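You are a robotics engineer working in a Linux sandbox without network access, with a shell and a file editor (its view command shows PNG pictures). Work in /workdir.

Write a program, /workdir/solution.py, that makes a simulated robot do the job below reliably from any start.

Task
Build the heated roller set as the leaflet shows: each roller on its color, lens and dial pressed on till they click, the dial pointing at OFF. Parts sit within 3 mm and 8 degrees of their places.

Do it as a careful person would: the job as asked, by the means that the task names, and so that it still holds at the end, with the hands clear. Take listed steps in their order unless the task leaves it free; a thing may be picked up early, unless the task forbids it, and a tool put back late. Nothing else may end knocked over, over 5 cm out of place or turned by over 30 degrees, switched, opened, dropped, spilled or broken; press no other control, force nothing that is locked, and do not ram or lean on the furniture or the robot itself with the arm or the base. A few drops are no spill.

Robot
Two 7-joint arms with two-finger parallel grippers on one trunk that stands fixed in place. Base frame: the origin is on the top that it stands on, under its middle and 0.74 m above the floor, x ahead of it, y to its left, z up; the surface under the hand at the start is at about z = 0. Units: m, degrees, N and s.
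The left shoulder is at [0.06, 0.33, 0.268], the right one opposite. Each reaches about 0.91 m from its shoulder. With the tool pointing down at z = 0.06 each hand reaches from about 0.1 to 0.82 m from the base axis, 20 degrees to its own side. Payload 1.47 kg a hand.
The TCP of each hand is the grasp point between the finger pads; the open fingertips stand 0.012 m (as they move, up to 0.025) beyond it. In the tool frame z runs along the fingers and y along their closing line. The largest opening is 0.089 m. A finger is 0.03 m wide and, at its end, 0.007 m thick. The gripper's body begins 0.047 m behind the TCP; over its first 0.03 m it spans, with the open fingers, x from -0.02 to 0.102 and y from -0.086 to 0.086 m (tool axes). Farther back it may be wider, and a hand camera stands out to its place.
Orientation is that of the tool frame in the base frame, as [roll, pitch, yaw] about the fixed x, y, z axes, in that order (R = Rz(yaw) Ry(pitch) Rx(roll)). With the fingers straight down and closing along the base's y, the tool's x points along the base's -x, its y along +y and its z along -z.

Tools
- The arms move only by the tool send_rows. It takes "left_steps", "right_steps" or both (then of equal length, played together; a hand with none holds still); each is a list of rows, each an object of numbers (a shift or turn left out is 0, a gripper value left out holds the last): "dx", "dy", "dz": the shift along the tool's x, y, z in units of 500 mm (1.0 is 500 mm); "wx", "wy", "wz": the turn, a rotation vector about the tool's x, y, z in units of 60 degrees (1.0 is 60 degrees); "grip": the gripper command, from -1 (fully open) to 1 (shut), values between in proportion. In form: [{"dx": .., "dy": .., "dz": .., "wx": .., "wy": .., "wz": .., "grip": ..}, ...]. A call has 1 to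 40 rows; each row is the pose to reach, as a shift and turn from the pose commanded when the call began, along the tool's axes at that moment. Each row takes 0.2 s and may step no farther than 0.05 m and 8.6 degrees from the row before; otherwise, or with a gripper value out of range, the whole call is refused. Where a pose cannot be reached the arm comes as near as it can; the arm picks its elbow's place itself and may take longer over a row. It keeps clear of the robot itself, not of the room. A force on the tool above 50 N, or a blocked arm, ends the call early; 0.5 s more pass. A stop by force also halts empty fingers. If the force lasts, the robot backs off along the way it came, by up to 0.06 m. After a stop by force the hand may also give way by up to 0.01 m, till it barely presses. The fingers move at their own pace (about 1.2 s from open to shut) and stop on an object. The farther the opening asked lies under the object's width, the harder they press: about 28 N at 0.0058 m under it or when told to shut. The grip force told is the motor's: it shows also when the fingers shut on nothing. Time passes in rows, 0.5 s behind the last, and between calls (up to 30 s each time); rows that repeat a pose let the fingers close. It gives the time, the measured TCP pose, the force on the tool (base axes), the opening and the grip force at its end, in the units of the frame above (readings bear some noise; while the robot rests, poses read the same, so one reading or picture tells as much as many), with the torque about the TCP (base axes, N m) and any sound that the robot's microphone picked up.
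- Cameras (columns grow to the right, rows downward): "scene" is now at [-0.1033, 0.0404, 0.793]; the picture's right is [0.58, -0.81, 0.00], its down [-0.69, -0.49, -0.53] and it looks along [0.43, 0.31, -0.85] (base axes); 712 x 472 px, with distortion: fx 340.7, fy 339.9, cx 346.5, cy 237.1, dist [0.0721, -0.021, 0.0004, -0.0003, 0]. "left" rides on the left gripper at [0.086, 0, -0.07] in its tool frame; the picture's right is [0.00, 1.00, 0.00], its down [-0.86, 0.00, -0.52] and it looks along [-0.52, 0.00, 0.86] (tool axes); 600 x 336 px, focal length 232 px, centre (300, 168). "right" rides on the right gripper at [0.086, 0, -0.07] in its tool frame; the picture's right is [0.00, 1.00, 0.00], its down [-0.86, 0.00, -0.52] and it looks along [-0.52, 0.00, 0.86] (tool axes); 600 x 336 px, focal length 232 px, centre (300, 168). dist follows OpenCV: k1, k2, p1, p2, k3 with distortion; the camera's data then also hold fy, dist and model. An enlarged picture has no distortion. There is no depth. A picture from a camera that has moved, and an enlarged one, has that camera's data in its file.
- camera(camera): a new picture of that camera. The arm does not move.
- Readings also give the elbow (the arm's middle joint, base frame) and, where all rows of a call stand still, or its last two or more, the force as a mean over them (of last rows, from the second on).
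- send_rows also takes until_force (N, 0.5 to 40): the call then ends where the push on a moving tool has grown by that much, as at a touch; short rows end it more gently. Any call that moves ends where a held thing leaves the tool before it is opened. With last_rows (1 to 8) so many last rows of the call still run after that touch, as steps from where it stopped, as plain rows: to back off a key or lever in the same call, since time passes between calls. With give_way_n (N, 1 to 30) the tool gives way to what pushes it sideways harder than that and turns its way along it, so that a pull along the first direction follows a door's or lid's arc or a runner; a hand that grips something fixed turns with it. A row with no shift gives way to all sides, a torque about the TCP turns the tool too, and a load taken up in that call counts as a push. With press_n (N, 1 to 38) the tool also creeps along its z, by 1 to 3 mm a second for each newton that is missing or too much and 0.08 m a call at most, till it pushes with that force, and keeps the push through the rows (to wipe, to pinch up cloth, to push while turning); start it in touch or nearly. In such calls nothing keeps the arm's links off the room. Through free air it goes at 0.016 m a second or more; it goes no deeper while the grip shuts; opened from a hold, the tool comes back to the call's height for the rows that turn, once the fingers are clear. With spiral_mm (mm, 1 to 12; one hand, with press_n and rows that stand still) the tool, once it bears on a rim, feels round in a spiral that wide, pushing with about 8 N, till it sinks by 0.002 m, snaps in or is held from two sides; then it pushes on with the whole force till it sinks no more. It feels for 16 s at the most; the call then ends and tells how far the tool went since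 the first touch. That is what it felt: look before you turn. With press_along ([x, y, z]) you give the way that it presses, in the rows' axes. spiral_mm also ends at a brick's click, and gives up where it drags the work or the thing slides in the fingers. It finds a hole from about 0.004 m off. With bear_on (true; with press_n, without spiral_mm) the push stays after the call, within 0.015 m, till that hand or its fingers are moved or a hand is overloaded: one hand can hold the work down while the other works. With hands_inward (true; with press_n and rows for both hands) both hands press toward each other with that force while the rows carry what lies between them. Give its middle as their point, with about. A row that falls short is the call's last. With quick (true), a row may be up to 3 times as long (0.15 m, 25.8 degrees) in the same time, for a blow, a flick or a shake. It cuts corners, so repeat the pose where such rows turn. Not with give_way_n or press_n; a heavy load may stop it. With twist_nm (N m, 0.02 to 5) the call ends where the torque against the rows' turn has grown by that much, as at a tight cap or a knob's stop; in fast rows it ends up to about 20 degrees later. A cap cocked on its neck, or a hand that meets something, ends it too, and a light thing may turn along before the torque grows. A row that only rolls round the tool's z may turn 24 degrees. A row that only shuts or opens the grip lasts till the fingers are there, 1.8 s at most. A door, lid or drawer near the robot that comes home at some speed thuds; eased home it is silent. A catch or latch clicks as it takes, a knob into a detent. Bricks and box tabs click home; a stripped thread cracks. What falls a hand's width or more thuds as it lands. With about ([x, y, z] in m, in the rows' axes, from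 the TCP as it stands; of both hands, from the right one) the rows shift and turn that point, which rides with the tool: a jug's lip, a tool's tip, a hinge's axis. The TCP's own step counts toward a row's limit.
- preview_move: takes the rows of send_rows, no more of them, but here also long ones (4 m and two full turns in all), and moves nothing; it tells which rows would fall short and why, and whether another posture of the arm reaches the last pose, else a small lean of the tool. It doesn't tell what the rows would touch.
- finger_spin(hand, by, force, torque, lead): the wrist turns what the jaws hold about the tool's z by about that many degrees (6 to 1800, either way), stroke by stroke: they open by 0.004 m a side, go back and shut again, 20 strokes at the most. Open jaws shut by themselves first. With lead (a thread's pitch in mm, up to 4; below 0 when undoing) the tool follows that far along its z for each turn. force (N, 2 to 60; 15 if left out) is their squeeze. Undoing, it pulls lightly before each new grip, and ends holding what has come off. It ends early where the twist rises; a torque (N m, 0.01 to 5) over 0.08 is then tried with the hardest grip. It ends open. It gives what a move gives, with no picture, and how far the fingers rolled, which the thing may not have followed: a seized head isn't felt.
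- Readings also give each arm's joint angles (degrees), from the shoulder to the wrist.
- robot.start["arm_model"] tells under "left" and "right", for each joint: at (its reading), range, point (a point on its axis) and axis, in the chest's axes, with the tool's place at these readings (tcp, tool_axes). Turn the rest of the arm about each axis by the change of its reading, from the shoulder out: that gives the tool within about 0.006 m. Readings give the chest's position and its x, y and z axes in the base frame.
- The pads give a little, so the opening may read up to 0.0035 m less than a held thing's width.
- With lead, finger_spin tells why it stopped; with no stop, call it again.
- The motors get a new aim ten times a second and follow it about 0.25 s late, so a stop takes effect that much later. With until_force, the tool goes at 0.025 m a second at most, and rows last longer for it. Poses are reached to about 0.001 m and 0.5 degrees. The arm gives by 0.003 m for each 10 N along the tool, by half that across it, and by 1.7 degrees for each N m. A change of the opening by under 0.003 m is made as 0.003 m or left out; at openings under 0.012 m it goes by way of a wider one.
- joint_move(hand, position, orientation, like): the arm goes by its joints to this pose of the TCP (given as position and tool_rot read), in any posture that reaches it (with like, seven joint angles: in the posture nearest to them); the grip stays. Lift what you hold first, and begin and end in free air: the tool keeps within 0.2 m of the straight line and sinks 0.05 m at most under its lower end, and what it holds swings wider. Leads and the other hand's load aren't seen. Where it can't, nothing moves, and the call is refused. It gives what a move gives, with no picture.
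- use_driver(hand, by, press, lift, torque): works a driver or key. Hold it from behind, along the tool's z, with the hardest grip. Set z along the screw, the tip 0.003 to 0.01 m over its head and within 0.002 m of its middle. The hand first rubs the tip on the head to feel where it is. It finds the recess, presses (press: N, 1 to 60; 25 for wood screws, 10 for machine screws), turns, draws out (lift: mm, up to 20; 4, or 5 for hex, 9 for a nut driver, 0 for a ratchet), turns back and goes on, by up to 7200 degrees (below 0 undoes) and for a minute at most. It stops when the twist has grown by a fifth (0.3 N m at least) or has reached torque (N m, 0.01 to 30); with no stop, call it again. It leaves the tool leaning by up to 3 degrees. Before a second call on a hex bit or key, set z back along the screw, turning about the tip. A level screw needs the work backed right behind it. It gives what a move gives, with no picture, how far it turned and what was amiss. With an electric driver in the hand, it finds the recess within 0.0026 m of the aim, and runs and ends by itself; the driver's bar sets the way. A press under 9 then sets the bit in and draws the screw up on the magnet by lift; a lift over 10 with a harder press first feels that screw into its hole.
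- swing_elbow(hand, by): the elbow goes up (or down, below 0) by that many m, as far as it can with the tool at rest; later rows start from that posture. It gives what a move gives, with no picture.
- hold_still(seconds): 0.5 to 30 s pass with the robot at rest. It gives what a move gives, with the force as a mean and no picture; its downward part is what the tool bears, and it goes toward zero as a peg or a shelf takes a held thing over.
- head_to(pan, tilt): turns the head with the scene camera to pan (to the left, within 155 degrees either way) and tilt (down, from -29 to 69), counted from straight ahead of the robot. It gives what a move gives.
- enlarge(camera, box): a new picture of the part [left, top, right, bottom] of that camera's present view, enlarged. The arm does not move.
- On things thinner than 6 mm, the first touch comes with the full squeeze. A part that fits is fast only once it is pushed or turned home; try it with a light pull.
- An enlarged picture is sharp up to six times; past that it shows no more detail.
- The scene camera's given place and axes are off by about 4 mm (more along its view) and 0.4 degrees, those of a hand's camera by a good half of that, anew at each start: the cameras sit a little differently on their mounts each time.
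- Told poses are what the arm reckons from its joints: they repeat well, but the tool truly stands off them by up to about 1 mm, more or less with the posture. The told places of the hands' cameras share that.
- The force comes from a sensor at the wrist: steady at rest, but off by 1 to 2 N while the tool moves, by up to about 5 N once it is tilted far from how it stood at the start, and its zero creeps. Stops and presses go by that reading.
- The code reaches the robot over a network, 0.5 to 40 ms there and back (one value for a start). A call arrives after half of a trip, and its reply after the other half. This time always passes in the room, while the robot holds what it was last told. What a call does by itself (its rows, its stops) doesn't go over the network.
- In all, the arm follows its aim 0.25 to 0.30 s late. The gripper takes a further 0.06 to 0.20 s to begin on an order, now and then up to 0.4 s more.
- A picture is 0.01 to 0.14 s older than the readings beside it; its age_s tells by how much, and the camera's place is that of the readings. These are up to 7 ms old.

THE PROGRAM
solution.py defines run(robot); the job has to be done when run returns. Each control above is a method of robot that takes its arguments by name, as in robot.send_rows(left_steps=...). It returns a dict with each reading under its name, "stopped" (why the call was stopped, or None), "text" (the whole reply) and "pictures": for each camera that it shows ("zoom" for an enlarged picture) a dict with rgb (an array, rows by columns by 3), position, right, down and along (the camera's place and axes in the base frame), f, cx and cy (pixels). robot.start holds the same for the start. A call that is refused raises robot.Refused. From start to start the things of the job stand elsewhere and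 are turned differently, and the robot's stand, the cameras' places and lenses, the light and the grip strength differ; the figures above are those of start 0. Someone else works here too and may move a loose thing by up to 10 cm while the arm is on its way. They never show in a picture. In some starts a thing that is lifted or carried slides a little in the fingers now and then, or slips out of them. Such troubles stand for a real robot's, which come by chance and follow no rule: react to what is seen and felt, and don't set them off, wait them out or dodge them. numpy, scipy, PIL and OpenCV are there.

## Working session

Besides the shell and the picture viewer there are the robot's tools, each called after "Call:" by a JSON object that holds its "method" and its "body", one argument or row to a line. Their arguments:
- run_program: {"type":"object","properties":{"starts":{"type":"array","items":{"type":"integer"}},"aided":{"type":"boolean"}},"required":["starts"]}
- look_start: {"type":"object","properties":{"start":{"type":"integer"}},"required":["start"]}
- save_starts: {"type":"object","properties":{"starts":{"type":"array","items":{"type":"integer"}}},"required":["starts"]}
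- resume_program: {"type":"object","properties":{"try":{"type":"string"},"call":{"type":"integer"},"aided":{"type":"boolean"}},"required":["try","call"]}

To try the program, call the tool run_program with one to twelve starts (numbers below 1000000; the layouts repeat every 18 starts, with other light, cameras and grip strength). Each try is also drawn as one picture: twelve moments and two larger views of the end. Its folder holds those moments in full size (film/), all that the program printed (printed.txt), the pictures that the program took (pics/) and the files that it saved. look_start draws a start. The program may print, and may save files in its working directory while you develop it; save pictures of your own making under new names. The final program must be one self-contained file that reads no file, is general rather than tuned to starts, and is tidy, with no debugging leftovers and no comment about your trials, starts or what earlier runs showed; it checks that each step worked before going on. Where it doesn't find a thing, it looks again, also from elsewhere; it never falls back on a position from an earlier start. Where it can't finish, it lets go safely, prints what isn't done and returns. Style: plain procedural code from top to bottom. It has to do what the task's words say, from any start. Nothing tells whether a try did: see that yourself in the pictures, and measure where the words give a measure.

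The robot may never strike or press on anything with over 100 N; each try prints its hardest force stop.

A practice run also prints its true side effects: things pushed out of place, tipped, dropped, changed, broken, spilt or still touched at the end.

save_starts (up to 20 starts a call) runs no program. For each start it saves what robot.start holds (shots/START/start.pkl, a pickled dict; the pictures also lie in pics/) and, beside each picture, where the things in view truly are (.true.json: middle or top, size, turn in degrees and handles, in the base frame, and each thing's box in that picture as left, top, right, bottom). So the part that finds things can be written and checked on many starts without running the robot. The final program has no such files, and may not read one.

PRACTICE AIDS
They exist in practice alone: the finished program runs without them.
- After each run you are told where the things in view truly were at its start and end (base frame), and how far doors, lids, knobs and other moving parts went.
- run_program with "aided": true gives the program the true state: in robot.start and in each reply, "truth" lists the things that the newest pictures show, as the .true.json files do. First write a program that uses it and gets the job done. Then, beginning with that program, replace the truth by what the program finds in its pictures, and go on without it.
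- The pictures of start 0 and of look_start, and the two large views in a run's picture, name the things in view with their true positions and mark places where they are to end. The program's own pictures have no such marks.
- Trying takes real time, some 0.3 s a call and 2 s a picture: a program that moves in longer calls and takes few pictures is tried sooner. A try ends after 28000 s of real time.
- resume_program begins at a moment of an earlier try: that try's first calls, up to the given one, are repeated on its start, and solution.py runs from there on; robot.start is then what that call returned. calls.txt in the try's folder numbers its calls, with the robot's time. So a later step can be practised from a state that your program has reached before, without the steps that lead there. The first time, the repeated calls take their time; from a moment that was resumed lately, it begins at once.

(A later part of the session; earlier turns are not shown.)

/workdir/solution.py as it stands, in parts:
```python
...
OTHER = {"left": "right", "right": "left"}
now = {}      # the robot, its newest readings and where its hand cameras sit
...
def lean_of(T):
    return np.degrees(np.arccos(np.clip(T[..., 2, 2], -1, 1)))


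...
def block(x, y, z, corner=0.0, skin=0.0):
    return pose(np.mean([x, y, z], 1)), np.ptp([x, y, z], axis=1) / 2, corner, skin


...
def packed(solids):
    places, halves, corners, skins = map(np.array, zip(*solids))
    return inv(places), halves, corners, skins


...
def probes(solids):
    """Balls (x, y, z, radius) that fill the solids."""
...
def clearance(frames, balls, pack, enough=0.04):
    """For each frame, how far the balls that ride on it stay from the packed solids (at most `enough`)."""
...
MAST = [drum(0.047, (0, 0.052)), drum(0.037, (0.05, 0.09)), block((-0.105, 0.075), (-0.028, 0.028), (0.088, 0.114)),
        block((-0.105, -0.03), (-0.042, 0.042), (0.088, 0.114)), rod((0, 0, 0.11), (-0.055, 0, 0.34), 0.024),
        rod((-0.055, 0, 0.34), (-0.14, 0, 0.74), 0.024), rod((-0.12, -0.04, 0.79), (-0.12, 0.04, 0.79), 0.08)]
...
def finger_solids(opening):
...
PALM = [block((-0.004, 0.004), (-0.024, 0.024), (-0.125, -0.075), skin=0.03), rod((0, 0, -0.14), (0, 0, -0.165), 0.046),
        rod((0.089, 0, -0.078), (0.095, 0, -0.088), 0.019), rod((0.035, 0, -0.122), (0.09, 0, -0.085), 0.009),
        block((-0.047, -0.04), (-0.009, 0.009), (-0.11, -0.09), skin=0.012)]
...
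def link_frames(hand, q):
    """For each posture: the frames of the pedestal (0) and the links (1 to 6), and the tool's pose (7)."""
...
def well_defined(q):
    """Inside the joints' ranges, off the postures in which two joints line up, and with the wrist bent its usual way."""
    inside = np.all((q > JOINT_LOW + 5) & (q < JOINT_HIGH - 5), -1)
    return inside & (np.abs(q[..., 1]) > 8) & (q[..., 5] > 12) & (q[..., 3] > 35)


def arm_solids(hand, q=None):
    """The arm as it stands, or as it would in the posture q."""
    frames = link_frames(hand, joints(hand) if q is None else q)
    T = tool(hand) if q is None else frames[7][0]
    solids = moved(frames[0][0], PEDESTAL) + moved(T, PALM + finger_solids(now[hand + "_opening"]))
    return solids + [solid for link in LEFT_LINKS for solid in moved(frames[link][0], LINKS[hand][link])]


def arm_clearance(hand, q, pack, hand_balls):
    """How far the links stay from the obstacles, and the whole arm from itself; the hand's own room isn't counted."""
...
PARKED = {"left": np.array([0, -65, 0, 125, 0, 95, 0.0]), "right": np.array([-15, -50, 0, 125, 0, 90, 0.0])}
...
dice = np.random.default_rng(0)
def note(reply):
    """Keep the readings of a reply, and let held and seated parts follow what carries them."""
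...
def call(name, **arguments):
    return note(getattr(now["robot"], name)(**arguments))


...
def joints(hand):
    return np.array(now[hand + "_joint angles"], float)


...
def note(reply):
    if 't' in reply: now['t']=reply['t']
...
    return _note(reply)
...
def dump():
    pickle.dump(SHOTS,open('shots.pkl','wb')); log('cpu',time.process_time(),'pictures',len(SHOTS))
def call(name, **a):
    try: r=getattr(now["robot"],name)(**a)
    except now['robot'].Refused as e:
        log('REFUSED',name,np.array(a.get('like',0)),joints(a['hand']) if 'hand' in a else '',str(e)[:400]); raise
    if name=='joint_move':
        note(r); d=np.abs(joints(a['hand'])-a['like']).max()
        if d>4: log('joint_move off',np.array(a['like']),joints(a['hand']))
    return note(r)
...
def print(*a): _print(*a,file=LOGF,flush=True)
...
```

```bash
cd /workdir && cat src/70*.py src/90*.py dev/debug.py dev/rep.py
```

```text
# ---------------------------------------------------------------------------
# Handling parts
# ---------------------------------------------------------------------------

# How high over its seat a part first meets the heater, and how far aside a wide part lets the camera see past it.
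ENTRY = {"deck": 0.052, "cover": 0.010, "dial": 0.0104, "lens": 0.007, "tub": 0.010, **dict.fromkeys(ROLLERS, 0.048)}
WIDE = {"deck": 0.11, "cover": 0.17}
HOME = 0.0042         # a part that is felt lower than this has found its way in
ATTEMPTS = 10


def feel_to(hand, goal, step=0.005, force=6.0):
    """Move toward the goal until something is touched; True if it was."""
    return bool(slide(hand, goal, step, until_force=force)["stopped"])


def look_at_held(part):
    return look(part["hand"], part, middle_of(part["kind"], part["T"]), MODELS[part["kind"]]["size"] + 0.012)


def measure_held(part, views):
    """Measure how the part sits in the fingers. True if it was seen there. The picture hardly tells how far off
    a small part is, so that is left as it was."""
    kind, T = part["kind"], tool(part["hand"])
    pads = T @ shift(z=fingertip(part["width"]) - 0.008) @ turn("x", 90)
    eye = (inv(pads) @ views[0]["T"])[:2, 3]
    pads = pads @ turn("z", np.degrees(np.arctan2(-eye[0], eye[1])))
    deep = kind not in SMALL
    spread = (0.003, 0.002 if deep else 0.0001, 0.0005, 4 if kind == "dial" else 0.5, 4 if kind == "dial" else 0.5, 4)
    fits = []
    for across, angle in ((0.003, 4), (0.012, 20), (0.02, 70)):
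        fits.append(fit(kind, part["T"], about(views, part), pads, (across, across * deep, angle), spread))
        log("held", part["name"], twist(inv(part["T"]) @ fits[-1][0]), fits[-1][1])
        if fits[-1][1] > 0.55:
            break
    found, support = max(zip(fits, (1, 0.8, 0.7)), key=lambda pair: pair[0][1] * pair[1])[0]
    if support > 0.25:
        part.update(T=found, in_hand=inv(T) @ found)
    return support > 0.25


def measure_heater(views):
    """Measure the heater anew; it must still be about where it was."""
    heater, before = parts[0], parts[0]["T"]
    T, support = fit_resting("heater", before, about(views, heater), 0.005)
    log("heater", twist(inv(before) @ T), support)
    if support < 0.3:
        lose(heater)
        raise Trouble("the heater is not where it was")
    heater["T"] = T
    note({})


def close_in(part, plan):
    """From the hover posture, look twice on the way to the part. Gives its pose, or None if the plan doesn't fit."""
    hand, kind, back, giver = plan["hand"], part["kind"], plan["back"], part["hand"]
    for stop, reach_m in ((NEAR / HOVER, 0.008), (0.9 * NEAR / HOVER, 0.003)):
        views = look(hand, part, middle_of(kind, part["T"]) if kind in SMALL else None, 0.025)
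        if giver:
            pads = tool(giver) @ shift(z=0.016) @ turn("x", 90)
            T, support = fit(kind, part["T"], views, pads, (reach_m / 2, reach_m / 2, 6), (0.002, 0.002, 0.002, 1, 1, 4))
            log("offered", twist(inv(part["T"]) @ T), support)
            if support < 0.3:
                return None
            part.update(T=T, in_hand=inv(tool(giver)) @ T)
        else:
            sight(part, views, reach_m)
            keep_track(views[:1])
            if lost_parts():
                return None
        T = nearest_twin(kind, part["T"], plan["T"])
        distance, angle = gap(T, plan["T"])
        way = pose(np.outer((0, 0.1, 0.3), back)) @ T @ plan["G"]
        if distance > 0.015 or angle > 15 or clearance(way, open_hand(plan["width"]), packed(things([part]))).min() < 0.0005:
            log("unfit", distance, angle)
            return None
        slide(hand, pose(stop * back) @ T @ plan["G"], 0.015)
    return T


def grasp(part, plan):
    """Take the part from the table or from the other hand. False if it is not where the plan had it."""
    hand, width, giver = plan["hand"], plan["width"], part["hand"]
    now[hand + " way out"] = unit(plan["back"])
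    T = close_in(part, plan)
    if T is None:
        return False
    goal = T @ plan["G"]
    if feel_to(hand, goal, 0.004) and gap(tool(hand), goal)[0] > 0.002:
        part["failed"].append(goal)
        raise Trouble(f"the fingers met something on their way to the {part['name']}")
    set_opening(hand, 0)
    log("closed", now[hand + "_opening"], width, now[hand + "_force"])
    if not width - 0.0055 < now[hand + "_opening"] < width + 0.003:
        part["failed"].append(goal)
        set_opening(hand, width + PLAY)
        raise Trouble(f"the fingers did not close on the {part['name']} as they should")
    if giver:
        set_opening(giver, part["width"] + PLAY)
    in_hand = inv(tool(hand)) @ T
    in_hand[1, 3] = inv(plan["G"])[1, 3]
    part.update(hand=hand, width=width, in_hand=in_hand, misses=0)
    now["busy hand"] = hand
    return True


def pick(part):
    """Lift the part, or one like it that is easier to get at."""
    plan = plan_pick([other for other in parts if other["kind"] == part["kind"] and not other["seated"]])
    hand, chosen = plan["hand"], plan["part"]
    part["T"], chosen["T"] = chosen["T"], part["T"]
    log("plan", part["name"], hand, plan["purpose"], round(plan["price"]), plan["q"].round(), twist(plan["G"]))
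    set_opening(hand, plan["width"] + PLAY)
    go(hand, plan["q"])
    if not grasp(part, plan):
        raise Trouble(f"things round the {part['name']} are not as they were")
    hover = pose(plan["back"]) @ tool(hand)
    if feel_to(hand, pose(0.25 * plan["back"]) @ tool(hand), 0.005, 12):
        release(part)
        raise Trouble(f"the {part['name']} does not come free")
    slide(hand, hover)


def present_grip(part):
    return {"G": inv(part["in_hand"])[None], "width": part["width"], "price": np.zeros(1)}


def plan_meeting(part):
    """The giver's posture and the taker's plan for passing the held part to the other hand, or None."""
    giver, taker = part["hand"], OTHER[part["hand"]]
    family = receiving_grips(part, taker, inv(part["in_hand"]), part["width"])
    if not family:
        return None
    x, y, heading, lean, spin = grid((0.3, 0.38), (0.0, 0.1), SIDE[taker] * np.array([65, 90, 115]), (45, 70), ROUND[::3])
    poses = flat_pose(x, y, 0.24, heading) @ turn("y", lean) @ turn("z", spin)
    price, q = reach(giver, poses @ inv(part["in_hand"]), (0, 0, 0), hand_balls(giver), part, margin=0.02)
    options = []
    for k in np.argsort(price)[:12]:
        if price[k] < np.inf:
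            plan = cheapest(part, poses[k][None], [family], hands=[taker], slanted=True, other=arm_solids(giver, q[k]))
            options += [(price[k] + plan["price"], q[k], plan)] if plan else []
    return min(options, key=lambda option: option[0])[1:] if options else None


def hand_over(part, posture, plan):
    """Pass the part to the other hand, which takes it from its top."""
    giver, taker = part["hand"], plan["hand"]
    log("meeting", plan["price"], posture.round(), plan["q"].round())
    go(giver, posture)
    measure_held(part, look_at_held(part))
    set_opening(taker, plan["width"] + PLAY)
    travel(taker, plan["q"])
    try:
        if not grasp(part, plan):
            raise Trouble(f"the {part['name']} was not offered as expected")
    except Trouble:
        slide(taker, link_frames(taker, plan["q"])[7][0])
        raise
    set_back = tool(giver) @ shift(z=-0.07)
    slide(giver, tool(giver) @ shift(z=-0.02), 0.007)
    slide(giver, set_back)
    slide(taker, pose(plan["back"] / 2) @ tool(taker))


def release(part):
    """Open the fingers and lift the hand clear."""
    hand = part["hand"]
    part["hand"] = None
    set_opening(hand, part["width"] + 0.8 * PLAY)
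    slide(hand, shift(z=0.025) @ tool(hand), 0.008)
    slide(hand, shift(z=HOVER - 0.025) @ tool(hand))


def spare_places(part):
    """Free spots of the mat, best first. Only a wide part may lie on the mat's rails."""
    size = MODELS[part["kind"]]["size"]
    if part["kind"] in WIDE:
        places = now["mat"] @ shift(*grid(np.arange(-0.28, 0, 0.02), around(0.1, 0.02), [0]))
        merit = np.minimum(norm(places[:, :2, 3] - SHOULDER["left"][:2], axis=1), 0.28)
    else:
        places = now["mat"] @ shift(*grid(around(0.32, 0.01), around(0.12, 0.01), [0]))
        disc = spots(*[around(1000 * size + 18, 6)] * 2, 0)
        bare = {"marks": [("blue", disc[norm(disc, axis=1) < size + 0.018], UP)]}
        views = overview(apply(now["mat"], [(0.22, 0, 0)])[0, :2], 90, 0)
        share = sum(colour_votes(bare, places, view)[1, 0] for view in views) / len(bare["marks"][0][1])
        merit = share - 0.2 * norm(places[:, :2, 3] - (0.36, 0.03), axis=1)
    merit += clearance(places, np.array([[0, 0, 0.01, 0]]), packed(things([part])), max(size, 0.07))
    return places[np.argsort(-merit)]


def set_down(part):
    """Put the held part on a spot of the mat where the hands get at it well."""
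    hand, model = part["hand"], MODELS[part["kind"]]
    up = -inv(part["in_hand"])[:3, 2]
    rest = max(model["rests"][:2], key=lambda rest: rest[2, 2] * up[2] + np.hypot(*rest[2, :2]) * np.hypot(*up[:2]))
    if abs(rest[2, 2]) < 0.7:
        rest = rest @ turn("z", 180 - np.degrees(np.arctan2(up[1], up[0])))
    places = spare_places(part)
    for some in (places[:6:2], places[6:60:6]):
        poses = (some[:, None] @ turn("z", ROUND) @ rest).reshape(-1, 4, 4)
        poses = poses[clearance(poses, probes(model["solids"]), packed(things([part]))) > 0.008]
        price, T, q = best_way(hand, part, poses, present_grip(part)) if len(poses) else ([np.inf], 0, 0)
        if price[0] < np.inf:
            break
    else:
        raise Trouble(f"no place was found to set the {part['name']} down")
    log("set down", part["name"], twist(T[0]))
    go(hand, q[0])
    seen = measure_held(part, look_at_held(part))
    goal = link_frames(hand, q[0])[7][0]
    goal[2, 3] += T[0][2, 3] - part["T"][2, 3] if seen else -HOVER
    slide(hand, shift(z=0.018 if seen else 0.05) @ goal, 0.015)
    feel_to(hand, shift(z=-0.003) @ goal, 0.0015, 4)
    placed = pose((middle_of(part["kind"], part["T"]) - middle_of(part["kind"], T[0])) * (1, 1, 0)) @ T[0]
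    release(part)
    part["T"] = placed


def height_over_seat(part):
    return (inv(seat_of(part)) @ part["T"])[2, 3]


def over_seat(part, height):
    """The tool's pose that holds the part this high over its seat."""
    return nearest_twin(part["kind"], seat_of(part), part["T"]) @ shift(z=height) @ inv(part["in_hand"])


def plan_seating(part):
    """The held part's pose on its seat and the posture in which to hover over it, or None."""
    price, T, q = best_way(part["hand"], part, twins(part["kind"], seat_of(part)), present_grip(part), margin=0.0002)
    return (T[0], q[0]) if price[0] < np.inf else None


def look_past(part, T):
    """A wide part hides the heater under it, so measure the heater from beside the part's place T."""
    hand = part["hand"]
    aside, rise = grid(WIDE[part["kind"]] * np.array([-1, -1.2, 1, 1.2]), (0, 0.04, 0.08))
    poses = pose(np.outer(aside, parts[0]["T"][:3, 1]) + np.outer(HOVER + rise, UP)) @ T
    price, q = reach(hand, poses @ inv(part["in_hand"]), (0, 0, 0), hand_balls(hand), part, margin=0.015)
    if price.min() < np.inf:
        go(hand, q[np.argmin(price + 3000 * rise)])
        views = look(hand, part)
        measure_held(part, views)
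        measure_heater(views)


def line_up(part):
    """Bring the held part by sight to just over where it meets the heater."""
    hand, kind, entry = part["hand"], part["kind"], ENTRY[part["kind"]]
    for height, close in ((entry + 0.009, kind in SMALL), (entry + 0.005, kind not in WIDE)):
        aim = apply(part["T"], [(0, 0, 0.01 if kind in SMALL else 0)])[0]
        views = look(hand, part, aim if close else None, 0.04)
        if not measure_held(part, views):
            raise Trouble(f"the {part['name']} cannot be made out in the fingers")
        if kind not in WIDE:
            measure_heater(views)
        goal = over_seat(part, height)
        if gap(goal, tool(hand))[1] > 6:
            raise Trouble(f"the {part['name']} has turned in the fingers")
        slide(hand, shift(z=max(0, tool(hand)[2, 3] - goal[2, 3])) @ goal)
        slide(hand, goal, 0.015)


def press(part, force, **options):
    hand = part["hand"]
    down = -tool(hand)[2, :3]
    reply = call("send_rows", **{hand + "_steps": [{"dz": 0.0}] * 8}, press_n=force, press_along=down.tolist(), **options)
    log("press", force, options, height_over_seat(part), now["clicks"], now[hand + "_force"], reply["text"].split("t: ")[0])
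    check_hold(hand, reply)


def lower(part):
    """Lower the lined-up part by feel; press the dial or the lens until it clicks."""
    hand, kind = part["hand"], part["kind"]
    now["clicks"] = 0
    for height, step in ((ENTRY[kind] - 0.008, 0.0015), (0.004, 0.005), (-0.006, 0.001)):
        if height < height_over_seat(part) - 0.002 and feel_to(hand, over_seat(part, height), step, 5):
            break
    log("lowered", height_over_seat(part), now[hand + "_force"], now[hand + "_torque"])
    if height_over_seat(part) > HOME and (kind in SMALL or part["misses"]):
        press(part, 10, spiral_mm=5)
    if height_over_seat(part) > HOME and not (kind in SMALL and now["clicks"]):
        raise Trouble(f"the {part['name']} stopped {height_over_seat(part) * 1000:.0f} mm over its seat")
    if kind in SMALL:
        for force in (14, 22, 32):
            if not now["clicks"]:
                press(part, force)
        if not now["clicks"] and not feel_to(hand, shift(z=0.005) @ tool(hand), 0.0005, 3):
            raise Trouble(f"the {part['name']} did not click home")


def seat(part, T, posture):
    """Put the held part on its seat, let go, and see that it sits there."""
    hand, kind = part["hand"], part["kind"]
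    if kind in WIDE:
        look_past(part, T)
        T, posture = plan_seating(part) or (T, posture)
    go(hand, posture)
    part["due"] = True
    line_up(part)
    lower(part)
    release(part)
    views = look(hand, part, middle_of(kind, seat_of(part)) if kind in SMALL else None)
    part["seated"] = True
    note({})
    measure_heater(views)
    if seen_on_seat(part, views) is None:
        part["seated"] = False
        lose(part)
        raise Trouble(f"the {part['name']} is not seen on its seat")


def deliver(part):
    """Seat the held part if its grip allows; else pass it to the other hand, or set it down to grip it anew."""
    seating = part["misses"] < 4 and plan_seating(part)
    if seating:
        return seat(part, *seating)
    meeting = part["misses"] < 4 and measure_held(part, look_at_held(part)) and plan_meeting(part)
    if meeting:
        return hand_over(part, *meeting)
    set_down(part)


def withdraw():
    """After trouble, lift any low hand back the way it came."""
    for hand in HANDS:
        lowest = apply(tool(hand), hand_balls(hand)[:, :3])[:, 2].min()
        if lowest < 0.125:
            try:
                slide(hand, pose(min(0.13 - lowest, HOVER) * now[hand + " way out"]) @ tool(hand), 0.01)
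            except Trouble as trouble:
                print(trouble)


def install(part):
    """Do all that it takes to get one part onto its seat."""
    for _ in range(ATTEMPTS):
        try:
            find_all()
            if not (part["hand"] or part["seated"]) and part["kind"] in SMALL:
                inspect(part)
                find_all()
            if not (part["hand"] or part["seated"]):
                pick(part)
            while part["hand"]:
                deliver(part)
            if part["seated"]:
                return
        except Trouble as trouble:
            print(trouble)
            part["misses"] += 1
            withdraw()
    raise GiveUp(f"the {part['name']} could not be seated")


# ---------------------------------------------------------------------------
# The job
# ---------------------------------------------------------------------------

def list_parts():
    """The heater, then the parts in the leaflet's order, each with its seat in the heater's frame."""
    steps = [("heater", "heater", None), ("deck", "deck", (0, 25, 48))]
    steps += [(kind, f"{kind} roller", (x, y + 25, 52)) for kind in ROLLERS for x, y, size in POSTS if size == kind]
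    steps += [("dial", "dial", (70, -59, 42)), ("lens", "lens", (0, -59, 35)), ("tub", "pin tub", (-75, -59, 32)),
              ("cover", "cover", (0, 25, 42))]
    return [{"kind": kind, "name": name, "seat": pose(mm(place)) if place else None, "T": None, "hand": None,
             "seated": False, "due": False, "misses": 0, "failed": []} for kind, name, place in steps]


def run(robot):
    now.clear()
    room.clear()
    now.update({"robot": robot, "clicks": 0, "busy hand": "left", "left way out": UP, "right way out": UP})
    parts[:] = list_parts()
    note(robot.start)
    try:
        for hand in HANDS:
            calibrate(hand)
        survey()
        for part in parts[1:]:
            install(part)
    except (Trouble, GiveUp) as trouble:
        print("Stopped:", trouble)
    dump()


import pickle, time
np.set_printoptions(precision=2, suppress=True, linewidth=200)
def twist(T): return np.r_[T[:3,3]*1e3,Rotation.from_matrix(T[:3,:3]).as_rotvec(degrees=True)]
CALLS=[0]; SHOTS=[]
def log(*a): print('   ',f"[{now.get('t',0):.0f}]",*[round(float(x),4) if isinstance(x,(float,np.floating)) else x for x in a])
def snap(): return dict(now={k:v for k,v in now.items() if k!='robot'},room=dict(room),parts=[dict(p) for p in parts])
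_note=note
def note(reply):
    if 't' in reply: now['t']=reply['t']
    if reply.get('stopped'): log('STOP',reply['stopped'].split('; the commanded')[0].replace('the force on the tool changed by as much as was asked','touch'))
    if 'heard' in reply.get('text','') or reply.get('heard'): log('SOUND',repr(reply.get('heard')),[l for l in reply['text'].split('\n') if 'heard' in l])
    return _note(reply)
_mv=make_view
def make_view(shot,T):
    if 'busy hand' in now: SHOTS.append(dict(shot=shot,T=T,**snap()))
    return _mv(shot,T)
def dump():
    pickle.dump(SHOTS,open('shots.pkl','wb')); log('cpu',time.process_time(),'pictures',len(SHOTS))
def call(name, **a):
    try: r=getattr(now["robot"],name)(**a)
    except now['robot'].Refused as e:
        log('REFUSED',name,np.array(a.get('like',0)),joints(a['hand']) if 'hand' in a else '',str(e)[:400]); raise
    if name=='joint_move':
        note(r); d=np.abs(joints(a['hand'])-a['like']).max()
        if d>4: log('joint_move off',np.array(a['like']),joints(a['hand']))
    return note(r)
ATTEMPTS=6
_print=print
def print(*a): _print(*a,file=LOGF,flush=True)
class _L:
    lines=[]
    def write(self,s): self.lines.append(s)
    def flush(self): pass
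LOGF=_L()
_run=run
def run(robot):
    t0=time.time()
    try: _run(robot)
    finally:
        text=''.join(LOGF.lines); open('log.txt','w').write(text)
        for l in text.split('\n'):
            if l and (not l.startswith('    ') or any(w in l for w in ('REFUSED','moved','cpu'))): _print(l[:170])
        _print('real',round(time.time()-t0))
# replay helper: restore(k) gives the view k of a run with the state at that moment
exec(open('dev/lib.py').read().replace('def things(s)','def truth(s)')); exec(open('src/90_run.py').read())
def log(*a): print('   ',*a)
def load(run):
    global SH; SH=pickle.load(open(glob.glob(f'runs/{run}*/shots.pkl')[0],'rb')); return SH
def restore(k):
    s=SH[k]; now.clear(); now.update(s['now']); room.clear(); room.update(s['room']); parts[:]=[dict(p) for p in s['parts']]
def hand_of(k):
    s=SH[k]; return min(HANDS,key=lambda h:norm(np.array(s['now'][h+'_position'])-s['T'][:3,3]))
def views_at(k,subject=None):
    restore(k); hand=hand_of(k); out=[]
    class R:
        def camera(self,camera): return {'pictures':{hand:SH[k]['shot']}}
        def enlarge(self,camera,box): return {'pictures':{'zoom':SH[k+1]['shot']}}
    now['robot']=R()
    z=k+1<len(SH) and SH[k+1]['shot']['f']>240 and np.allclose(SH[k+1]['T'],SH[k]['T'])
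    v=look(hand,None)
    if z:
        w=make_view(SH[k+1]['shot'],v[0]['T']); s=w['f']/v[0]['f']; lt=(v[0]['centre']+0.5-(w['centre']+0.5)/s).round().astype(int); h,wd=(np.array(w['rgb'].shape[:2])/s).round().astype(int)
        rgb=v[0]['rgb']; white=now[hand+' tint']*np.percentile((rgb/now[hand+' tint']).min(2),90)
        w['robot']=v[0]['robot']; paint(w,white*w['rgb'].mean()/rgb[lt[1]:lt[1]+h,lt[0]:lt[0]+wd].mean()); v.append(w)
    return about(v,parts[subject] if subject is not None else None)
def listing():
    for k,s in enumerate(SH): print(k,round(s['now'].get('t',0)),hand_of(k),round(s['shot']['f']),s['T'][:3,3].round(3),[p['name'] for p in s['parts'] if p['hand']])
def overlay(v,idx,T=None):
    im=None
    for i in idx:
        p=parts[i]; about([v],p); im=draw(v,MODELS[p['kind']],p['T'] if T is None else T,im)
    return im if im is not None else v['rgb'].clip(0,255).astype(np.uint8)
```

```bash
cd /workdir && ls runs | tail -8; cat runs/025_start2/log.txt | cut -c1-260 | tail -90
```

```text
019_start2
020_start2
021_start2
022_start2
023_start2
024_start2
025_start2
025_start3
    [280] sight small roller [-0.03 -0.06 -0.11  0.02 -0.    0.05] 0.7263 0.4808
    [284] closed 0.0227 0.023 [0.1, 0.2, 0.4]
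    [290] held small roller [-0.03 -0.02 -0.52 -0.03 -0.57 -0.  ] 0.7593
    [290] heater [-0.09 -0.43  0.2  -0.01  0.   -0.05] 0.8254
    [292] held small roller [ 0.35 -0.05  0.5  -0.    0.35 -0.  ] 0.8274
    [292] heater [-0.14  0.25 -0.08 -0.01  0.   -0.04] 0.7526
    [301] STOP stopped in row 6 (left hand): touch
    [302] lowered 0.0006 [0.1, 0.2, 0.5] [-0.04, 0.05, -0.01]
    [306] heater [ 0.42  0.32  0.1   0.01  0.   -0.04] 0.7795
    [306] check small roller [-0.83  0.26  0.    0.01  0.01  0.07] 0.5811 0.9382
    [306] plan small roller left seat 139 [ 96.  10. -57. 123.  11.  52. -27.] [  0.     0.    61.94 180.     0.     0.  ]
    [309] joint_move off [ 96.37  10.28 -56.85 123.14  10.96  51.7  -27.  ] [ 91.8   9.4 -52.  123.1   9.2  51.5 -25.7]
    [310] sight small roller [ 0.12 -0.55  0.01  0.   -0.03  0.06] 0.6486 0.9382
    [312] sight small roller [ 0.11 -0.04 -0.   -0.01 -0.02  0.13] 0.7053 0.4798
    [316] closed 0.0227 0.023 [0.2, 0.2, 0.4]
    [321] held small roller [-0.04  0.11 -0.21  0.07 -0.41 -0.  ] 0.7222
    [321] heater [-0.42 -0.08  0.1  -0.01 -0.01  0.05] 0.8533
    [323] held small roller [-0.04  0.05  0.07  0.1   0.21 -0.  ] 0.7841
    [323] heater [ 0.13  0.24 -0.23  0.04  0.02 -0.06] 0.6892
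    [331] STOP stopped in row 5 (left hand): touch
    [332] lowered 0.0004 [-0.1, -0.1, 0.4] [0.0, 0.0, -0.01]
    [336] heater [ 0.08 -0.02  0.14 -0.01 -0.03  0.06] 0.8307
    [336] check small roller [-0.29 -0.38  0.01  0.01  0.    0.07] 0.5946 0.9382
    [336] plan small roller left seat 130 [127.  10. -72. 126.  12.  51. -57.] [  0.     0.    61.94 180.     0.     0.  ]
    [339] joint_move off [127.37   9.57 -72.03 126.43  11.7   51.17 -57.  ] [122.5   7.3 -66.8 126.7   8.8  50.6 -54.8]
    [340] sight small roller [ 0.06 -0.01  0.01 -0.01  0.01  0.02] 0.6267 0.9382
    [342] sight small roller [ 0.09 -0.11 -0.01 -0.01  0.01  0.13] 0.7292 0.4808
    [346] closed 0.022 0.023 [0.1, 0.0, 0.7]
    [354] held small roller [-0.2  -0.24 -0.56 -0.22 -0.55 -0.  ] 0.7547
    [354] heater [-0.03 -0.33  0.   -0.02  0.01 -0.02] 0.8042
    [356] held small roller [ 0.42 -0.16  0.62 -0.16  0.38  0.  ] 0.8065
    [356] heater [-0.24  0.3  -0.18  0.1   0.05  0.04] 0.7812
    [364] STOP stopped in row 7 (left hand): touch
    [366] lowered 0.0009 [0.3, -0.4, 0.5] [-0.04, 0.05, -0.02]
    [369] heater [ 0.   -0.15  0.   -0.01  0.   -0.06] 0.8
    [369] check small roller [-1.09  0.11  0.01 -0.   -0.    0.1 ] 0.5625 0.903
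    [369] plan small roller left seat 132 [-48.  15.  96. 131. -20.  52. -45.] [  0.     0.    61.94 180.     0.     0.  ]
    [375] sight small roller [ 0.   -0.37  0.01 -0.   -0.01  0.11] 0.6081 0.9382
    [376] sight small roller [ 0.24  0.18 -0.   -0.01  0.01 -0.03] 0.7053 0.4808
    [380] closed 0.0225 0.023 [0.1, 0.0, 0.6]
    [383] REFUSED joint_move [-15.53 -15.78  57.08 120.91  14.03  37.46 -89.13] [-49.4  13.   96.8 131.4 -16.8  51.2 -47. ] it found no way there; nothing moved
    [388] held small roller [ 0.26 -0.18 -0.75 -0.01 -0.65  0.  ] 0.713
    [388] heater [ 0.16 -0.03  0.04 -0.02 -0.   -0.  ] 0.869
    [390] held small roller [ 0.02 -0.03  0.31  0.03  0.44 -0.01] 0.8108
    [390] heater [-0.12 -0.08 -0.05  0.05 -0.01 -0.01] 0.8477
    [398] STOP stopped in row 7 (left hand): touch
    [400] lowered 0.0005 [0.0, -0.2, 0.5] [0.02, 0.06, -0.02]
    [404] heater [ 0.07  0.12  0.03 -0.03  0.02 -0.  ] 0.8692
    [404] check small roller [-1.07  0.27 -0.03 -0.01  0.    0.28] 0.6377 0.9372
    [407] plan dial left seat 289 [146.  12. -59. 127.   3.  60. -33.] [   3.52   -3.52   29.6  -159.83   66.2    21.04]
    [410] joint_move off [101.33   8.89 -41.38 127.45 -12.24  51.12 -28.93] [ 96.6   8.2 -36.7 127.4 -13.2  51.4 -28.2]
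    [412] joint_move off [146.27  11.79 -58.51 126.94   2.61  59.79 -33.  ] [141.9  10.5 -53.9 127.    1.   59.6 -31.7]
    [413] sight dial [-0.06  0.48 -0.38 -0.05 -0.03  4.49] 0.8217 0.9527
    [415] sight dial [-0.03  0.    0.13 -0.01 -0.02  0.38] 0.8014 0.8421
    [419] closed 0.0275 0.028 [0.3, -0.2, 0.5]
    [423] joint_move off [111.25 -29.92 -57.2  143.11 -43.85  66.69 -51.  ] [107.2 -27.5 -54.1 143.5 -41.2  64.7 -53.2]
    [424] held dial [ 0.   -0.07 -0.04 -0.01 -0.18  0.57] 0.8146
    [424] heater [-0.13  0.32  0.25 -0.    0.02  0.08] 0.6901
    [427] held dial [-0.03 -0.    0.01  0.03  0.09 -0.14] 0.7978
    [427] heater [ 0.09 -0.51  0.17  0.05  0.02 -0.  ] 0.6961
    [433] STOP stopped in row 4 (left hand): touch
    [434] lowered 0.0015 [0.2, 0.1, 1.2] [0.05, 0.06, 0.0]
    [436] press 14 {} 0.0011 0 [-3.6, 5.2, 15.4] 
    [438] SOUND 'snap' ['heard: snap']
    [438] press 22 {} -0.0014 1 [-6.9, 7.7, 22.9] 
    [443] heater [ 0.28  0.42  0.1   0.09 -0.1   0.08] 0.6374
    [443] check dial [-0.17  0.24 -0.2  -0.01 -0.03 -0.77] 0.752 0.9527
    [446] plan lens left hand over 21 [ 80.  17.  -3. 116.   1.  48. -93.] [-17.97  -0.    -9.7    0.    90.     0.  ]
    [451] sight lens [ 0.02 -0.14 -0.64 -0.16 -0.   -0.  ] 0.7573 0.9661
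    [452] sight lens [0.21 0.12 0.16 0.14 0.02 0.  ] 0.8276 0.9243
    [457] closed 0.008 0.008 [0.1, 0.0, 2.6]
    [459] held lens [-0.1  -0.11  0.51  0.05  3.21 -0.01] 0.6842
    [459] meeting 134.7032 [ 81.  44.  -1. 115. -55. 136. -57.] [ 26. -14.   5. 125.  49.  72. -87.]
there is no room where the left arm was to go
    [462] held lens [-0.01 -0.05  0.02  0.03  0.09 -0.  ] 0.6486
    [462] meeting 134.7032 [ 81.  44.  -1. 115. -55. 136. -57.] [ 26. -14.   5. 125.  49.  72. -87.]
there is no room where the left arm was to go
    [463] held lens [ 0.02  0.04 -0.04 -0.   -0.18  0.  ] 0.6842
    [463] meeting 134.7032 [ 81.  44.  -1. 115. -55. 136. -57.] [ 26. -14.   5. 125.  49.  72. -87.]
there is no room where the left arm was to go
    [465] held lens [-0.02 -0.02  0.04  0.02  0.14 -0.  ] 0.6486
    [465] meeting 134.7032 [ 81.  44.  -1. 115. -55. 136. -57.] [ 26. -14.   5. 125.  49.  72. -87.]
there is no room where the left arm was to go
    [467] REFUSED joint_move [  0. -65.   0. 125.   0.  95.   0.] [ 74.7  14.    2.4 114.4  -0.8  51.5 -91.3] it found no way there; nothing moved
    [469] REFUSED joint_move [  0. -65.   0. 125.   0.  95.   0.] [ 23.9 -24.9   3.3 122.1   0.5  71.3 -34.9] it found no way there; nothing moved
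    [470] REFUSED joint_move [  0. -65.   0. 125.   0.  95.   0.] [ 15.5 -48.2   5.5 129.1   1.7  87.4  -9.6] it found no way there; nothing moved
no place was found to set the lens down
no place was found to set the lens down
Stopped: the lens could not be seated
    [478] cpu 45.445 pictures 104
```

```bash
cd /workdir && cat runs/025_start3/log.txt | cut -c1-330 | tail -100
```

```text
    [339] held small roller [-0.7   0.2  -1.09  0.04 -0.61  0.  ] 0.6916
    [339] heater [-0.16  0.09  0.06 -0.02 -0.    0.02] 0.9
    [341] held small roller [ 0.36  0.02  0.65 -0.02  0.44 -0.  ] 0.7609
    [341] heater [ 0.18  0.19 -0.19  0.    0.03 -0.12] 0.8251
    [350] STOP stopped in row 7 (left hand): touch
    [351] lowered 0.0007 [-0.8, 0.4, 0.4] [-0.04, -0.09, 0.01]
    [355] heater [-0.29  0.04  0.04 -0.03  0.01  0.13] 0.8652
    [355] check small roller [-0.14 -0.04 -0.01  0.01 -0.    0.  ] 0.7059 0.9372
    [355] plan small roller left seat 112 [ 71.  13. -36. 117.   9.  53. 105.] [  0.     0.    61.94 180.     0.     0.  ]
    [359] sight small roller [-0.38 -0.16 -0.01 -0.    0.   -0.04] 0.7432 0.9382
    [360] sight small roller [ 0.3  -0.01 -0.1   0.   -0.01 -0.14] 0.6842 0.4808
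    [364] closed 0.0224 0.023 [-0.7, 0.2, 0.7]
    [371] held small roller [-0.56 -0.01 -0.88  0.   -0.6  -0.  ] 0.6822
    [371] heater [ 0.27 -0.59 -0.04  0.01 -0.   -0.02] 0.7888
    [373] held small roller [0.39 0.02 0.46 0.06 0.32 0.  ] 0.7522
    [373] heater [ 0.44 -0.1  -0.07  0.04 -0.05 -0.01] 0.7625
    [382] STOP stopped in row 8 (left hand): touch
    [383] lowered 0.0002 [0.4, 0.6, 0.3] [0.06, -0.13, 0.01]
    [387] heater [-0.5  -0.09 -0.05  0.01 -0.01 -0.02] 0.7407
    [387] check small roller [ 0.63 -0.56  0.01  0.   -0.   -0.02] 0.6757 0.9382
    [387] plan small roller left seat 96 [-29.  10.  76. 127. -12.  51.  69.] [  0.     0.    61.94 180.     0.     0.  ]
    [392] sight small roller [-0.19 -0.45  0.01  0.01 -0.   -0.08] 0.7162 0.9372
    [393] sight small roller [ 0.14 -0.04 -0.04  0.02 -0.01 -0.08] 0.7158 0.4625
    [397] closed 0.0221 0.023 [-0.9, 0.0, 0.9]
    [404] held small roller [-0.78  0.04 -1.33  0.06 -0.48 -0.  ] 0.7048
    [404] heater [ 0.44 -0.05 -0.02  0.02  0.01  0.02] 0.7833
    [406] held small roller [ 0.86  0.01  0.76  0.02  0.24 -0.  ] 0.7634
    [406] heater [ 0.2   0.14 -0.15 -0.01 -0.06  0.02] 0.7751
    [415] STOP stopped in row 8 (left hand): touch
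    [416] lowered 0.0003 [-0.9, 0.4, 0.7] [-0.05, -0.11, 0.01]
    [420] heater [-0.17 -0.28 -0.02  0.   -0.02 -0.03] 0.6645
    [420] check small roller [ 0.13 -0.15  0.   -0.   -0.01 -0.05] 0.7123 0.9382
    [424] plan dial left seat 236 [-39.  33. 113. 149. -39.  52. -27.] [ -0.    -0.    26.27 109.58 142.8    0.  ]
    [432] sight dial [-0.52 -0.34 -0.36 -0.01  0.01 -0.33] 0.7449 0.9487
    [433] sight dial [-0.03 -0.13  0.02  0.01  0.01  0.03] 0.7475 0.8281
    [437] closed 0.0272 0.028 [-0.6, 0.2, 0.3]
    [442] REFUSED joint_move [ -7.01 -12.3   51.   134.65  12.27  48.79  48.14] [-25.9  30.  106.8 125.5 -19.6  41.8   2.8] it found no way there; nothing moved
    [443] REFUSED joint_move [ -7.33 -27.72  44.56 148.3   23.86  54.43  33.  ] [-17.2  25.4  94.2 114.2 -19.   48.1 -14.4] it found no way there; nothing moved
    [444] REFUSED joint_move [ -7.33 -27.72  44.56 148.3   23.86  54.43  33.  ] [-17.9  15.5  82.6 123.7 -14.2  57.9  -7. ] it found no way there; nothing moved
    [444] REFUSED joint_move [ -8.66 -24.12  44.96 147.52  15.69  62.64  18.84] [-17.9  15.5  82.6 123.7 -14.2  57.9  -7. ] it found no way there; nothing moved
    [448] held dial [ 0.02 -0.22  0.22 -0.14  0.35  0.64] 0.8505
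    [448] heater [-0.55  0.64  0.01  0.    0.06  0.06] 0.8481
    [450] held dial [ 0.03 -0.01  0.02  0.07 -0.13 -0.1 ] 0.8614
    [450] heater [ 0.09 -0.23  0.03  0.02  0.01  0.1 ] 0.5663
    [454] STOP stopped in row 8 (left hand): touch
    [455] lowered 0.0081 [-0.9, 0.3, 0.7] [-0.04, -0.11, 0.01]
    [473] press 10 {'spiral_mm': 5} 0.0011 0 [-8.1, -1.3, 10.1] 
    [475] press 14 {} 0.0009 0 [-5.1, -0.5, 11.4] 
    [477] SOUND 'snap' ['heard: snap']
    [477] press 22 {} -0.0002 1 [-10.4, 1.3, 21.2] 
    [481] heater [-4.27  2.19  0.07 -0.    0.04 -1.28] 0.9119
    [481] check dial [ 0.29 -0.38 -0.31  0.08  0.02  1.45] 0.8366 0.9527
    [484] plan lens left hand over 146 [ 77.  11.   6. 123.  -2.  46.  75.] [-17.97   0.    -9.7  127.28  -0.   127.28]
    [489] sight lens [ 0.32  0.   -0.1  -0.33  0.01 -0.  ] 0.7838 0.9661
    [491] sight lens [-0.05 -0.07  0.45  0.2  -0.02  0.  ] 0.7925 0.9264
    [495] closed 0.0081 0.008 [-0.8, 0.3, 0.3]
    [498] held lens [ 0.   -0.08  0.36  0.03 -1.72  0.01] 0.7379
    [498] meeting 153.5424 [ 55. -29.  -3. 145.   4.  46. -15.] [ 94. -70. -77. 142.   4.  57. -27.]
    [502] held lens [ 0.01 -0.   -0.01 -0.02 -0.14 -0.01] 0.7767
    [507] offered [-0.1   0.2  -1.23  0.04  1.68  0.01] 0.7869
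    [509] offered [-0.08  0.18  0.45 -0.1   0.01 -0.01] 0.7778
    [513] closed 0.014 0.014 [-1.4, -0.3, 0.4]
    [522] joint_move off [  0.  -65.    0.  125.    0.   95.  -15.3] [ -46.9  -39.8   10.7  104.8 -158.2  -93.2  132.8]
    [533] held lens [ 0.17 -0.31  0.29 -0.24 -0.13  0.  ] 0.6
    [533] heater [ 0.4   0.96 -0.29  0.1   0.05  0.11] 0.8514
    [535] held lens [ 0.02 -0.46  0.03 -1.21 -0.66 -0.01] 0.4516
    [535] held lens [ 0.04 -0.32  0.05 -0.79 -0.45 -0.  ] 0.4516
    [535] held lens [  7.25 -12.71   4.32 -17.49 -10.06  -0.03] 0.3158
    [535] heater [ 0.07 -0.36  0.06  0.02 -0.   -0.06] 0.4847
    [540] STOP stopped in row 10 (right hand): touch
    [542] lowered 0.0019 [-0.8, 0.0, 0.2] [0.06, -0.06, 0.01]
    [544] SOUND 'snap' ['heard: snap']
    [544] press 14 {} 0.0007 1 [-4.5, -6.5, 14.8] 
    [548] heater [ 0.45  0.43 -0.09  0.01 -0.01  0.07] 0.7983
    [548] check lens [-0.39 -0.24 -0.1  -0.   -0.01  0.22] 0.6462 0.7683
    [548] plan pin tub right seat 29 [ 77.  23.  -2. 102.   1.  54.  45.] [  0.     0.    42.49 180.     0.     0.  ]
    [551] sight pin tub [ 0.84 -0.81 -0.05 -0.01 -0.01  0.02] 0.7174 0.9139
    [553] sight pin tub [-0.28  0.03 -0.26  0.   -0.01  0.17] 0.8 0.9139
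    [557] closed 0.0328 0.033 [-0.2, 0.2, -0.2]
    [562] held pin tub [-0.52 -0.03 -0.72 -0.03 -0.32 -0.  ] 0.7031
    [562] heater [-0.28  0.11  0.16 -0.05 -0.05  0.09] 0.7574
    [565] held pin tub [-0.39 -0.01 -0.09 -0.01  0.54 -0.  ] 0.6978
    [565] heater [-0.09 -0.29  0.03  0.    0.05  0.01] 0.7109
    [571] STOP stopped in row 8 (right hand): touch
    [572] lowered -0.0002 [-0.8, 0.1, -0.3] [-0.01, -0.11, 0.02]
    [576] heater [ 0.37  0.5   0.05  0.07 -0.01 -0.06] 0.7623
    [576] check pin tub [-0.27  0.38 -0.02 -0.01 -0.   -0.08] 0.383 0.7098
    [576] plan cover left seat 198 [-73. -24.  53. 136.  22.  61.  57.] [  0.     0.   107.96 180.     0.     0.  ]
    [585] sight cover [ 1.52 -0.31 -0.04 -0.   -0.03 -0.29] 0.7308 0.8554
    [587] sight cover [-1.31  0.06 -0.41  0.05 -0.02  0.71] 0.4898 0.9312
    [590] closed 0.014 0.0136 [-0.8, 0.4, 0.9]
    [598] held cover [-1.65 -0.38 -2.   -0.11  0.23 -0.06] 0.6894
    [598] heater [ 0.46 -1.36  0.02  0.    0.   -0.21] 0.3333
    [600] held cover [ 0.39  0.13 -0.    0.09 -0.18  0.05] 0.7045
    [603] held cover [-1.13 -0.4  -0.42 -0.16  0.52 -0.17] 0.7863
    [609] STOP stopped in row 9 (left hand): touch
    [610] lowered -0.0017 [-0.9, 0.8, -1.2] [-0.19, -0.12, -0.02]
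    [614] heater [-0.82 -0.36  0.04 -0.01 -0.02 -0.06] 0.3962
    [614] check cover [ 0.6   0.96  0.03 -0.   -0.01  0.11] 0.72 0.9412
    [614] cpu 54.0422 pictures 123
```

```bash
cd /workdir && tail -22 runs/025_start2/calls.txt | cut -c1-330; echo; grep -n "joint_move" runs/025_start3/calls.txt | tail -22 | cut -c1-300; cat dev/e_jm.py; cat dev/t37.py
```

```text
396 459.5 s enlarge
397 461.7 s send_rows
398 461.7 s camera
399 461.8 s enlarge
400 463.4 s send_rows
401 463.4 s camera
402 463.5 s enlarge
403 465.1 s send_rows
404 465.1 s camera
405 465.2 s enlarge
406 466.9 s send_rows
407 468.9 s joint_move
408 470.1 s joint_move
409 471.1 s joint_move
410 472.9 s joint_move
411 473.9 s hold_still
412 475.5 s joint_move
413 476.5 s hold_still
414 476.5 s camera
415 477.4 s joint_move
416 478.4 s hold_still
417 478.4 s camera

368:368 441.6 s joint_move
369:369 442.7 s joint_move
370:370 443.7 s joint_move
371:371 444.9 s joint_move
372:372 446.7 s joint_move
392:392 483.0 s joint_move
397:397 488.0 s joint_move
411:411 501.2 s joint_move
416:416 506.1 s joint_move
430:430 521.7 s joint_move
431:431 524.5 s joint_move
432:432 527.2 s joint_move
434:434 529.3 s joint_move
435:435 531.7 s joint_move
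454:454 550.4 s joint_move
464:464 561.1 s joint_move
481:481 579.0 s joint_move
482:482 580.8 s joint_move
484:484 584.0 s joint_move
494:494 595.0 s joint_move
495:495 596.8 s joint_move
498:498 599.5 s joint_move
import pickle,time
LOG=[]
def jm(hand,q,tag):
    q=np.array(q,float); T=link_frames(hand,q)[7][0]
    angles = Rotation.from_matrix(T[:3, :3]).as_euler("xyz", degrees=True)
    a=joints(hand); o=joints(OTHER[hand])
    try:
        r=call("joint_move", hand=hand, position=T[:3, 3].tolist(), orientation=angles.tolist(), like=q.tolist())
        LOG.append((hand,a,q,joints(hand),r['stopped'],o)); return True
    except now['robot'].Refused as e:
        LOG.append((hand,a,q,None,str(e),o)); return False
def walk(n,hand,use_mast=True):
    me=arm_solids(OTHER[hand])+MAST*use_mast
    pack=packed(MAST+[block((-2, 2), (0.55, 2), (-1, 2)), block((-1, 1), (-1, 1), (0, 0.11)), block((0.5, 1), (-1, 1), (0, 0.27)), block((0.7, 2), (-1, 1), (0, 2))]+me); me=packed(me)
    balls=probes(PALM+finger_solids(0.03))
    def free(q): return np.minimum(arm_clearance(hand, q, pack, balls), clearance(link_frames(hand, q)[7], balls, pack))>0.015
    def near(q):
        F=link_frames(hand,q); return np.min([clearance(F[k],LINK_BALLS[k] if k<7 else balls,me,0.2) for k in range(3,8)],0)
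    k=0; tries=0
    while k<n and tries<100000:
        tries+=1
        a=joints(hand); b=a+dice.normal(size=7)*dice.choice((10,20,35))*np.array([1,.6,1,.6,1.2,1.2,1.5])
        if not well_defined(b) or b[5]<25: continue
        T=link_frames(hand,b)[7][0]
        if 180-lean_of(T)>70 or T[2,3]>0.45: continue
        share=np.linspace(0,1,14)[:,None]; q=a+share*(b-a); p=link_frames(hand,q)[7][:,:3,3]
        if not (norm(p - p[0] - share * (p[-1] - p[0]), axis=1).max() < 0.15 and p[:, 2].min() > min(p[0, 2], p[-1, 2]) - 0.03): continue
        c=near(q)
        if c.min()>0.11 and dice.uniform()<0.97: continue
        if c[-1]<c.min()+0.005 and dice.uniform()<0.6: continue
        if not free(q[2:]).all(): continue
        jm(hand,b,''); k+=1
        if np.abs(joints(hand)-b).max()>30 and LOG[-1][3] is not None: jm(hand,a,'back')
def run(robot):
    now['robot']=robot; note(robot.start)
    set_opening('left',0.03); set_opening('right',0.03)
    jm('right',PARKED['right'],'')
    walk(130,'left')
    jm('left',[30,-20,0,120,0,80,0],''); jm('right',[45,-15,0,125,20,70,-50],'')
    walk(130,'left',False)
    pickle.dump(LOG,open('log.pkl','wb')); print(len(LOG),sum(l[3] is None for l in LOG))
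exec(open('dev/lib.py').read())
np.set_printoptions(precision=0,suppress=True,linewidth=200)
now['left_opening']=now['right_opening']=0.03
balls=probes(PALM+finger_solids(0.03)); R=[]
for run in sys.argv[1:]:
  for hand,a,b,c,st,o in pickle.load(open(glob.glob(f'runs/{run}*/log.pkl')[0],'rb')):
    q=np.linspace(a,b,25); F=link_frames(hand,q)
    res='REF' if c is None else 'OFF' if np.abs(c-b).max()>20 else 'ok'
    oth=OTHER[hand]; G=link_frames(oth,o)
    groups={'mast':MAST,'ped':moved(G[0][0],PEDESTAL),'hand':moved(G[7][0],PALM+finger_solids(0.03)),**{f'L{k}':moved(G[k][0],LINKS[oth][k]) for k in LEFT_LINKS}}
    C={(k,g):1000*clearance(F[k],LINK_BALLS[hand,k] if k<7 else balls,packed(S),0.2) for k in range(3,8) for g,S in groups.items()}
    own=1000*arm_clearance(hand,q,packed([TABLE]),balls)
    R.append(dict(res=res,a=a,b=b,c=c,C=C,own=own,st=st,o=o,hand=hand))
pickle.dump(R,open('/tmp/R.pkl','wb'))
for r in R:
    allc=np.min(list(r['C'].values()),0); key=min(r['C'],key=lambda k:r['C'][k].min()); r['m']=allc.min(); r['line']=f"{r['res']} {key} min {allc.min():.0f} ends {allc[0]:.0f} {allc[-1]:.0f} own {r['own'].min():.0f}"
for r in sorted(R,key=lambda r:r['m']):
    if r['res']!='ok': print(r['line'],r['a'],r['b'])
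print(sum(r['res']=='ok' for r in R))
```

```bash
cd /workdir && cat mk.sh && cat > dev/e_jl.py <<'EOF'
import pickle,time
LOG=[]
def log(*a): pass
def jm(hand,q,tag):
    q=np.array(q,float); T=link_frames(hand,q)[7][0]
    angles = Rotation.from_matrix(T[:3, :3]).as_euler("xyz", degrees=True)
    a=joints(hand); o=joints(OTHER[hand]); t=now.get('t',0)
    try:
        r=call("joint_move", hand=hand, position=T[:3, 3].tolist(), orientation=angles.tolist(), like=q.tolist()); now['t']=r['t']
        LOG.append((hand,a,q,joints(hand),r['stopped'],o,r['t']-t,now[hand+'_opening'])); return True
    except now['robot'].Refused as e:
        LOG.append((hand,a,q,None,str(e),o,0,now[hand+'_opening'])); return False
def walk(n,hand):
    me=arm_solids(OTHER[hand])+MAST
    pack=packed([block((-2, 2), (0.55, 2), (-1, 2)), block((-1, 1), (-1, 1), (0, 0.11)), block((0.5, 1), (-1, 1), (0, 0.27)), block((0.7, 2), (-1, 1), (0, 2))]+me)
    balls=probes(PALM+finger_solids(0.03))
    def free(q): return np.minimum(arm_clearance(hand, q, pack, balls), clearance(link_frames(hand, q)[7], balls, pack))>0.02
    k=0; tries=0
    while k<n and tries<100000:
        tries+=1
        a=joints(hand); b=a+dice.normal(size=7)*dice.choice((10,20,35,50))*np.array([1,.8,1,.5,.8,.8,1.2])
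        if k%12==11 and tries%50: b=np.append(PARKED[hand][:6],dice.uniform(-60,60))
        if not well_defined(b) or b[5]<25 or abs(b[2])>125 or abs(b[4])>100: continue
        T=link_frames(hand,b)[7][0]
        if 180-lean_of(T)>dice.choice((30,50,100)) or T[2,3]>0.55: continue
        share=np.linspace(0,1,14)[:,None]; q=a+share*(b-a); p=link_frames(hand,q)[7][:,:3,3]
        if not (norm(p - p[0] - share * (p[-1] - p[0]), axis=1).max() < 0.17 and p[:, 2].min() > min(p[0, 2], p[-1, 2]) - 0.035): continue
        if not free(q[3:]).all(): continue
        jm(hand,b,''); k+=1
        if np.abs(joints(hand)-b).max()>30 and LOG[-1][3] is not None: jm(hand,a,'back')
def run(robot):
    now.update(robot=robot,clicks=0); note(robot.start)
    call('hold_still',seconds=0.5)
    print(joints('right'),joints('left'))
    walk(300,'left')
    pickle.dump(LOG,open('log.pkl','wb')); print(len(LOG),sum(l[3] is None for l in LOG))
EOF
cat src/*.py dev/e_jl.py > solution.py
```

```text
cat src/*.py dev/debug.py > solution.py; python -m pyflakes solution.py 2>/dev/null; python -c "exec(open('solution.py').read())"
```

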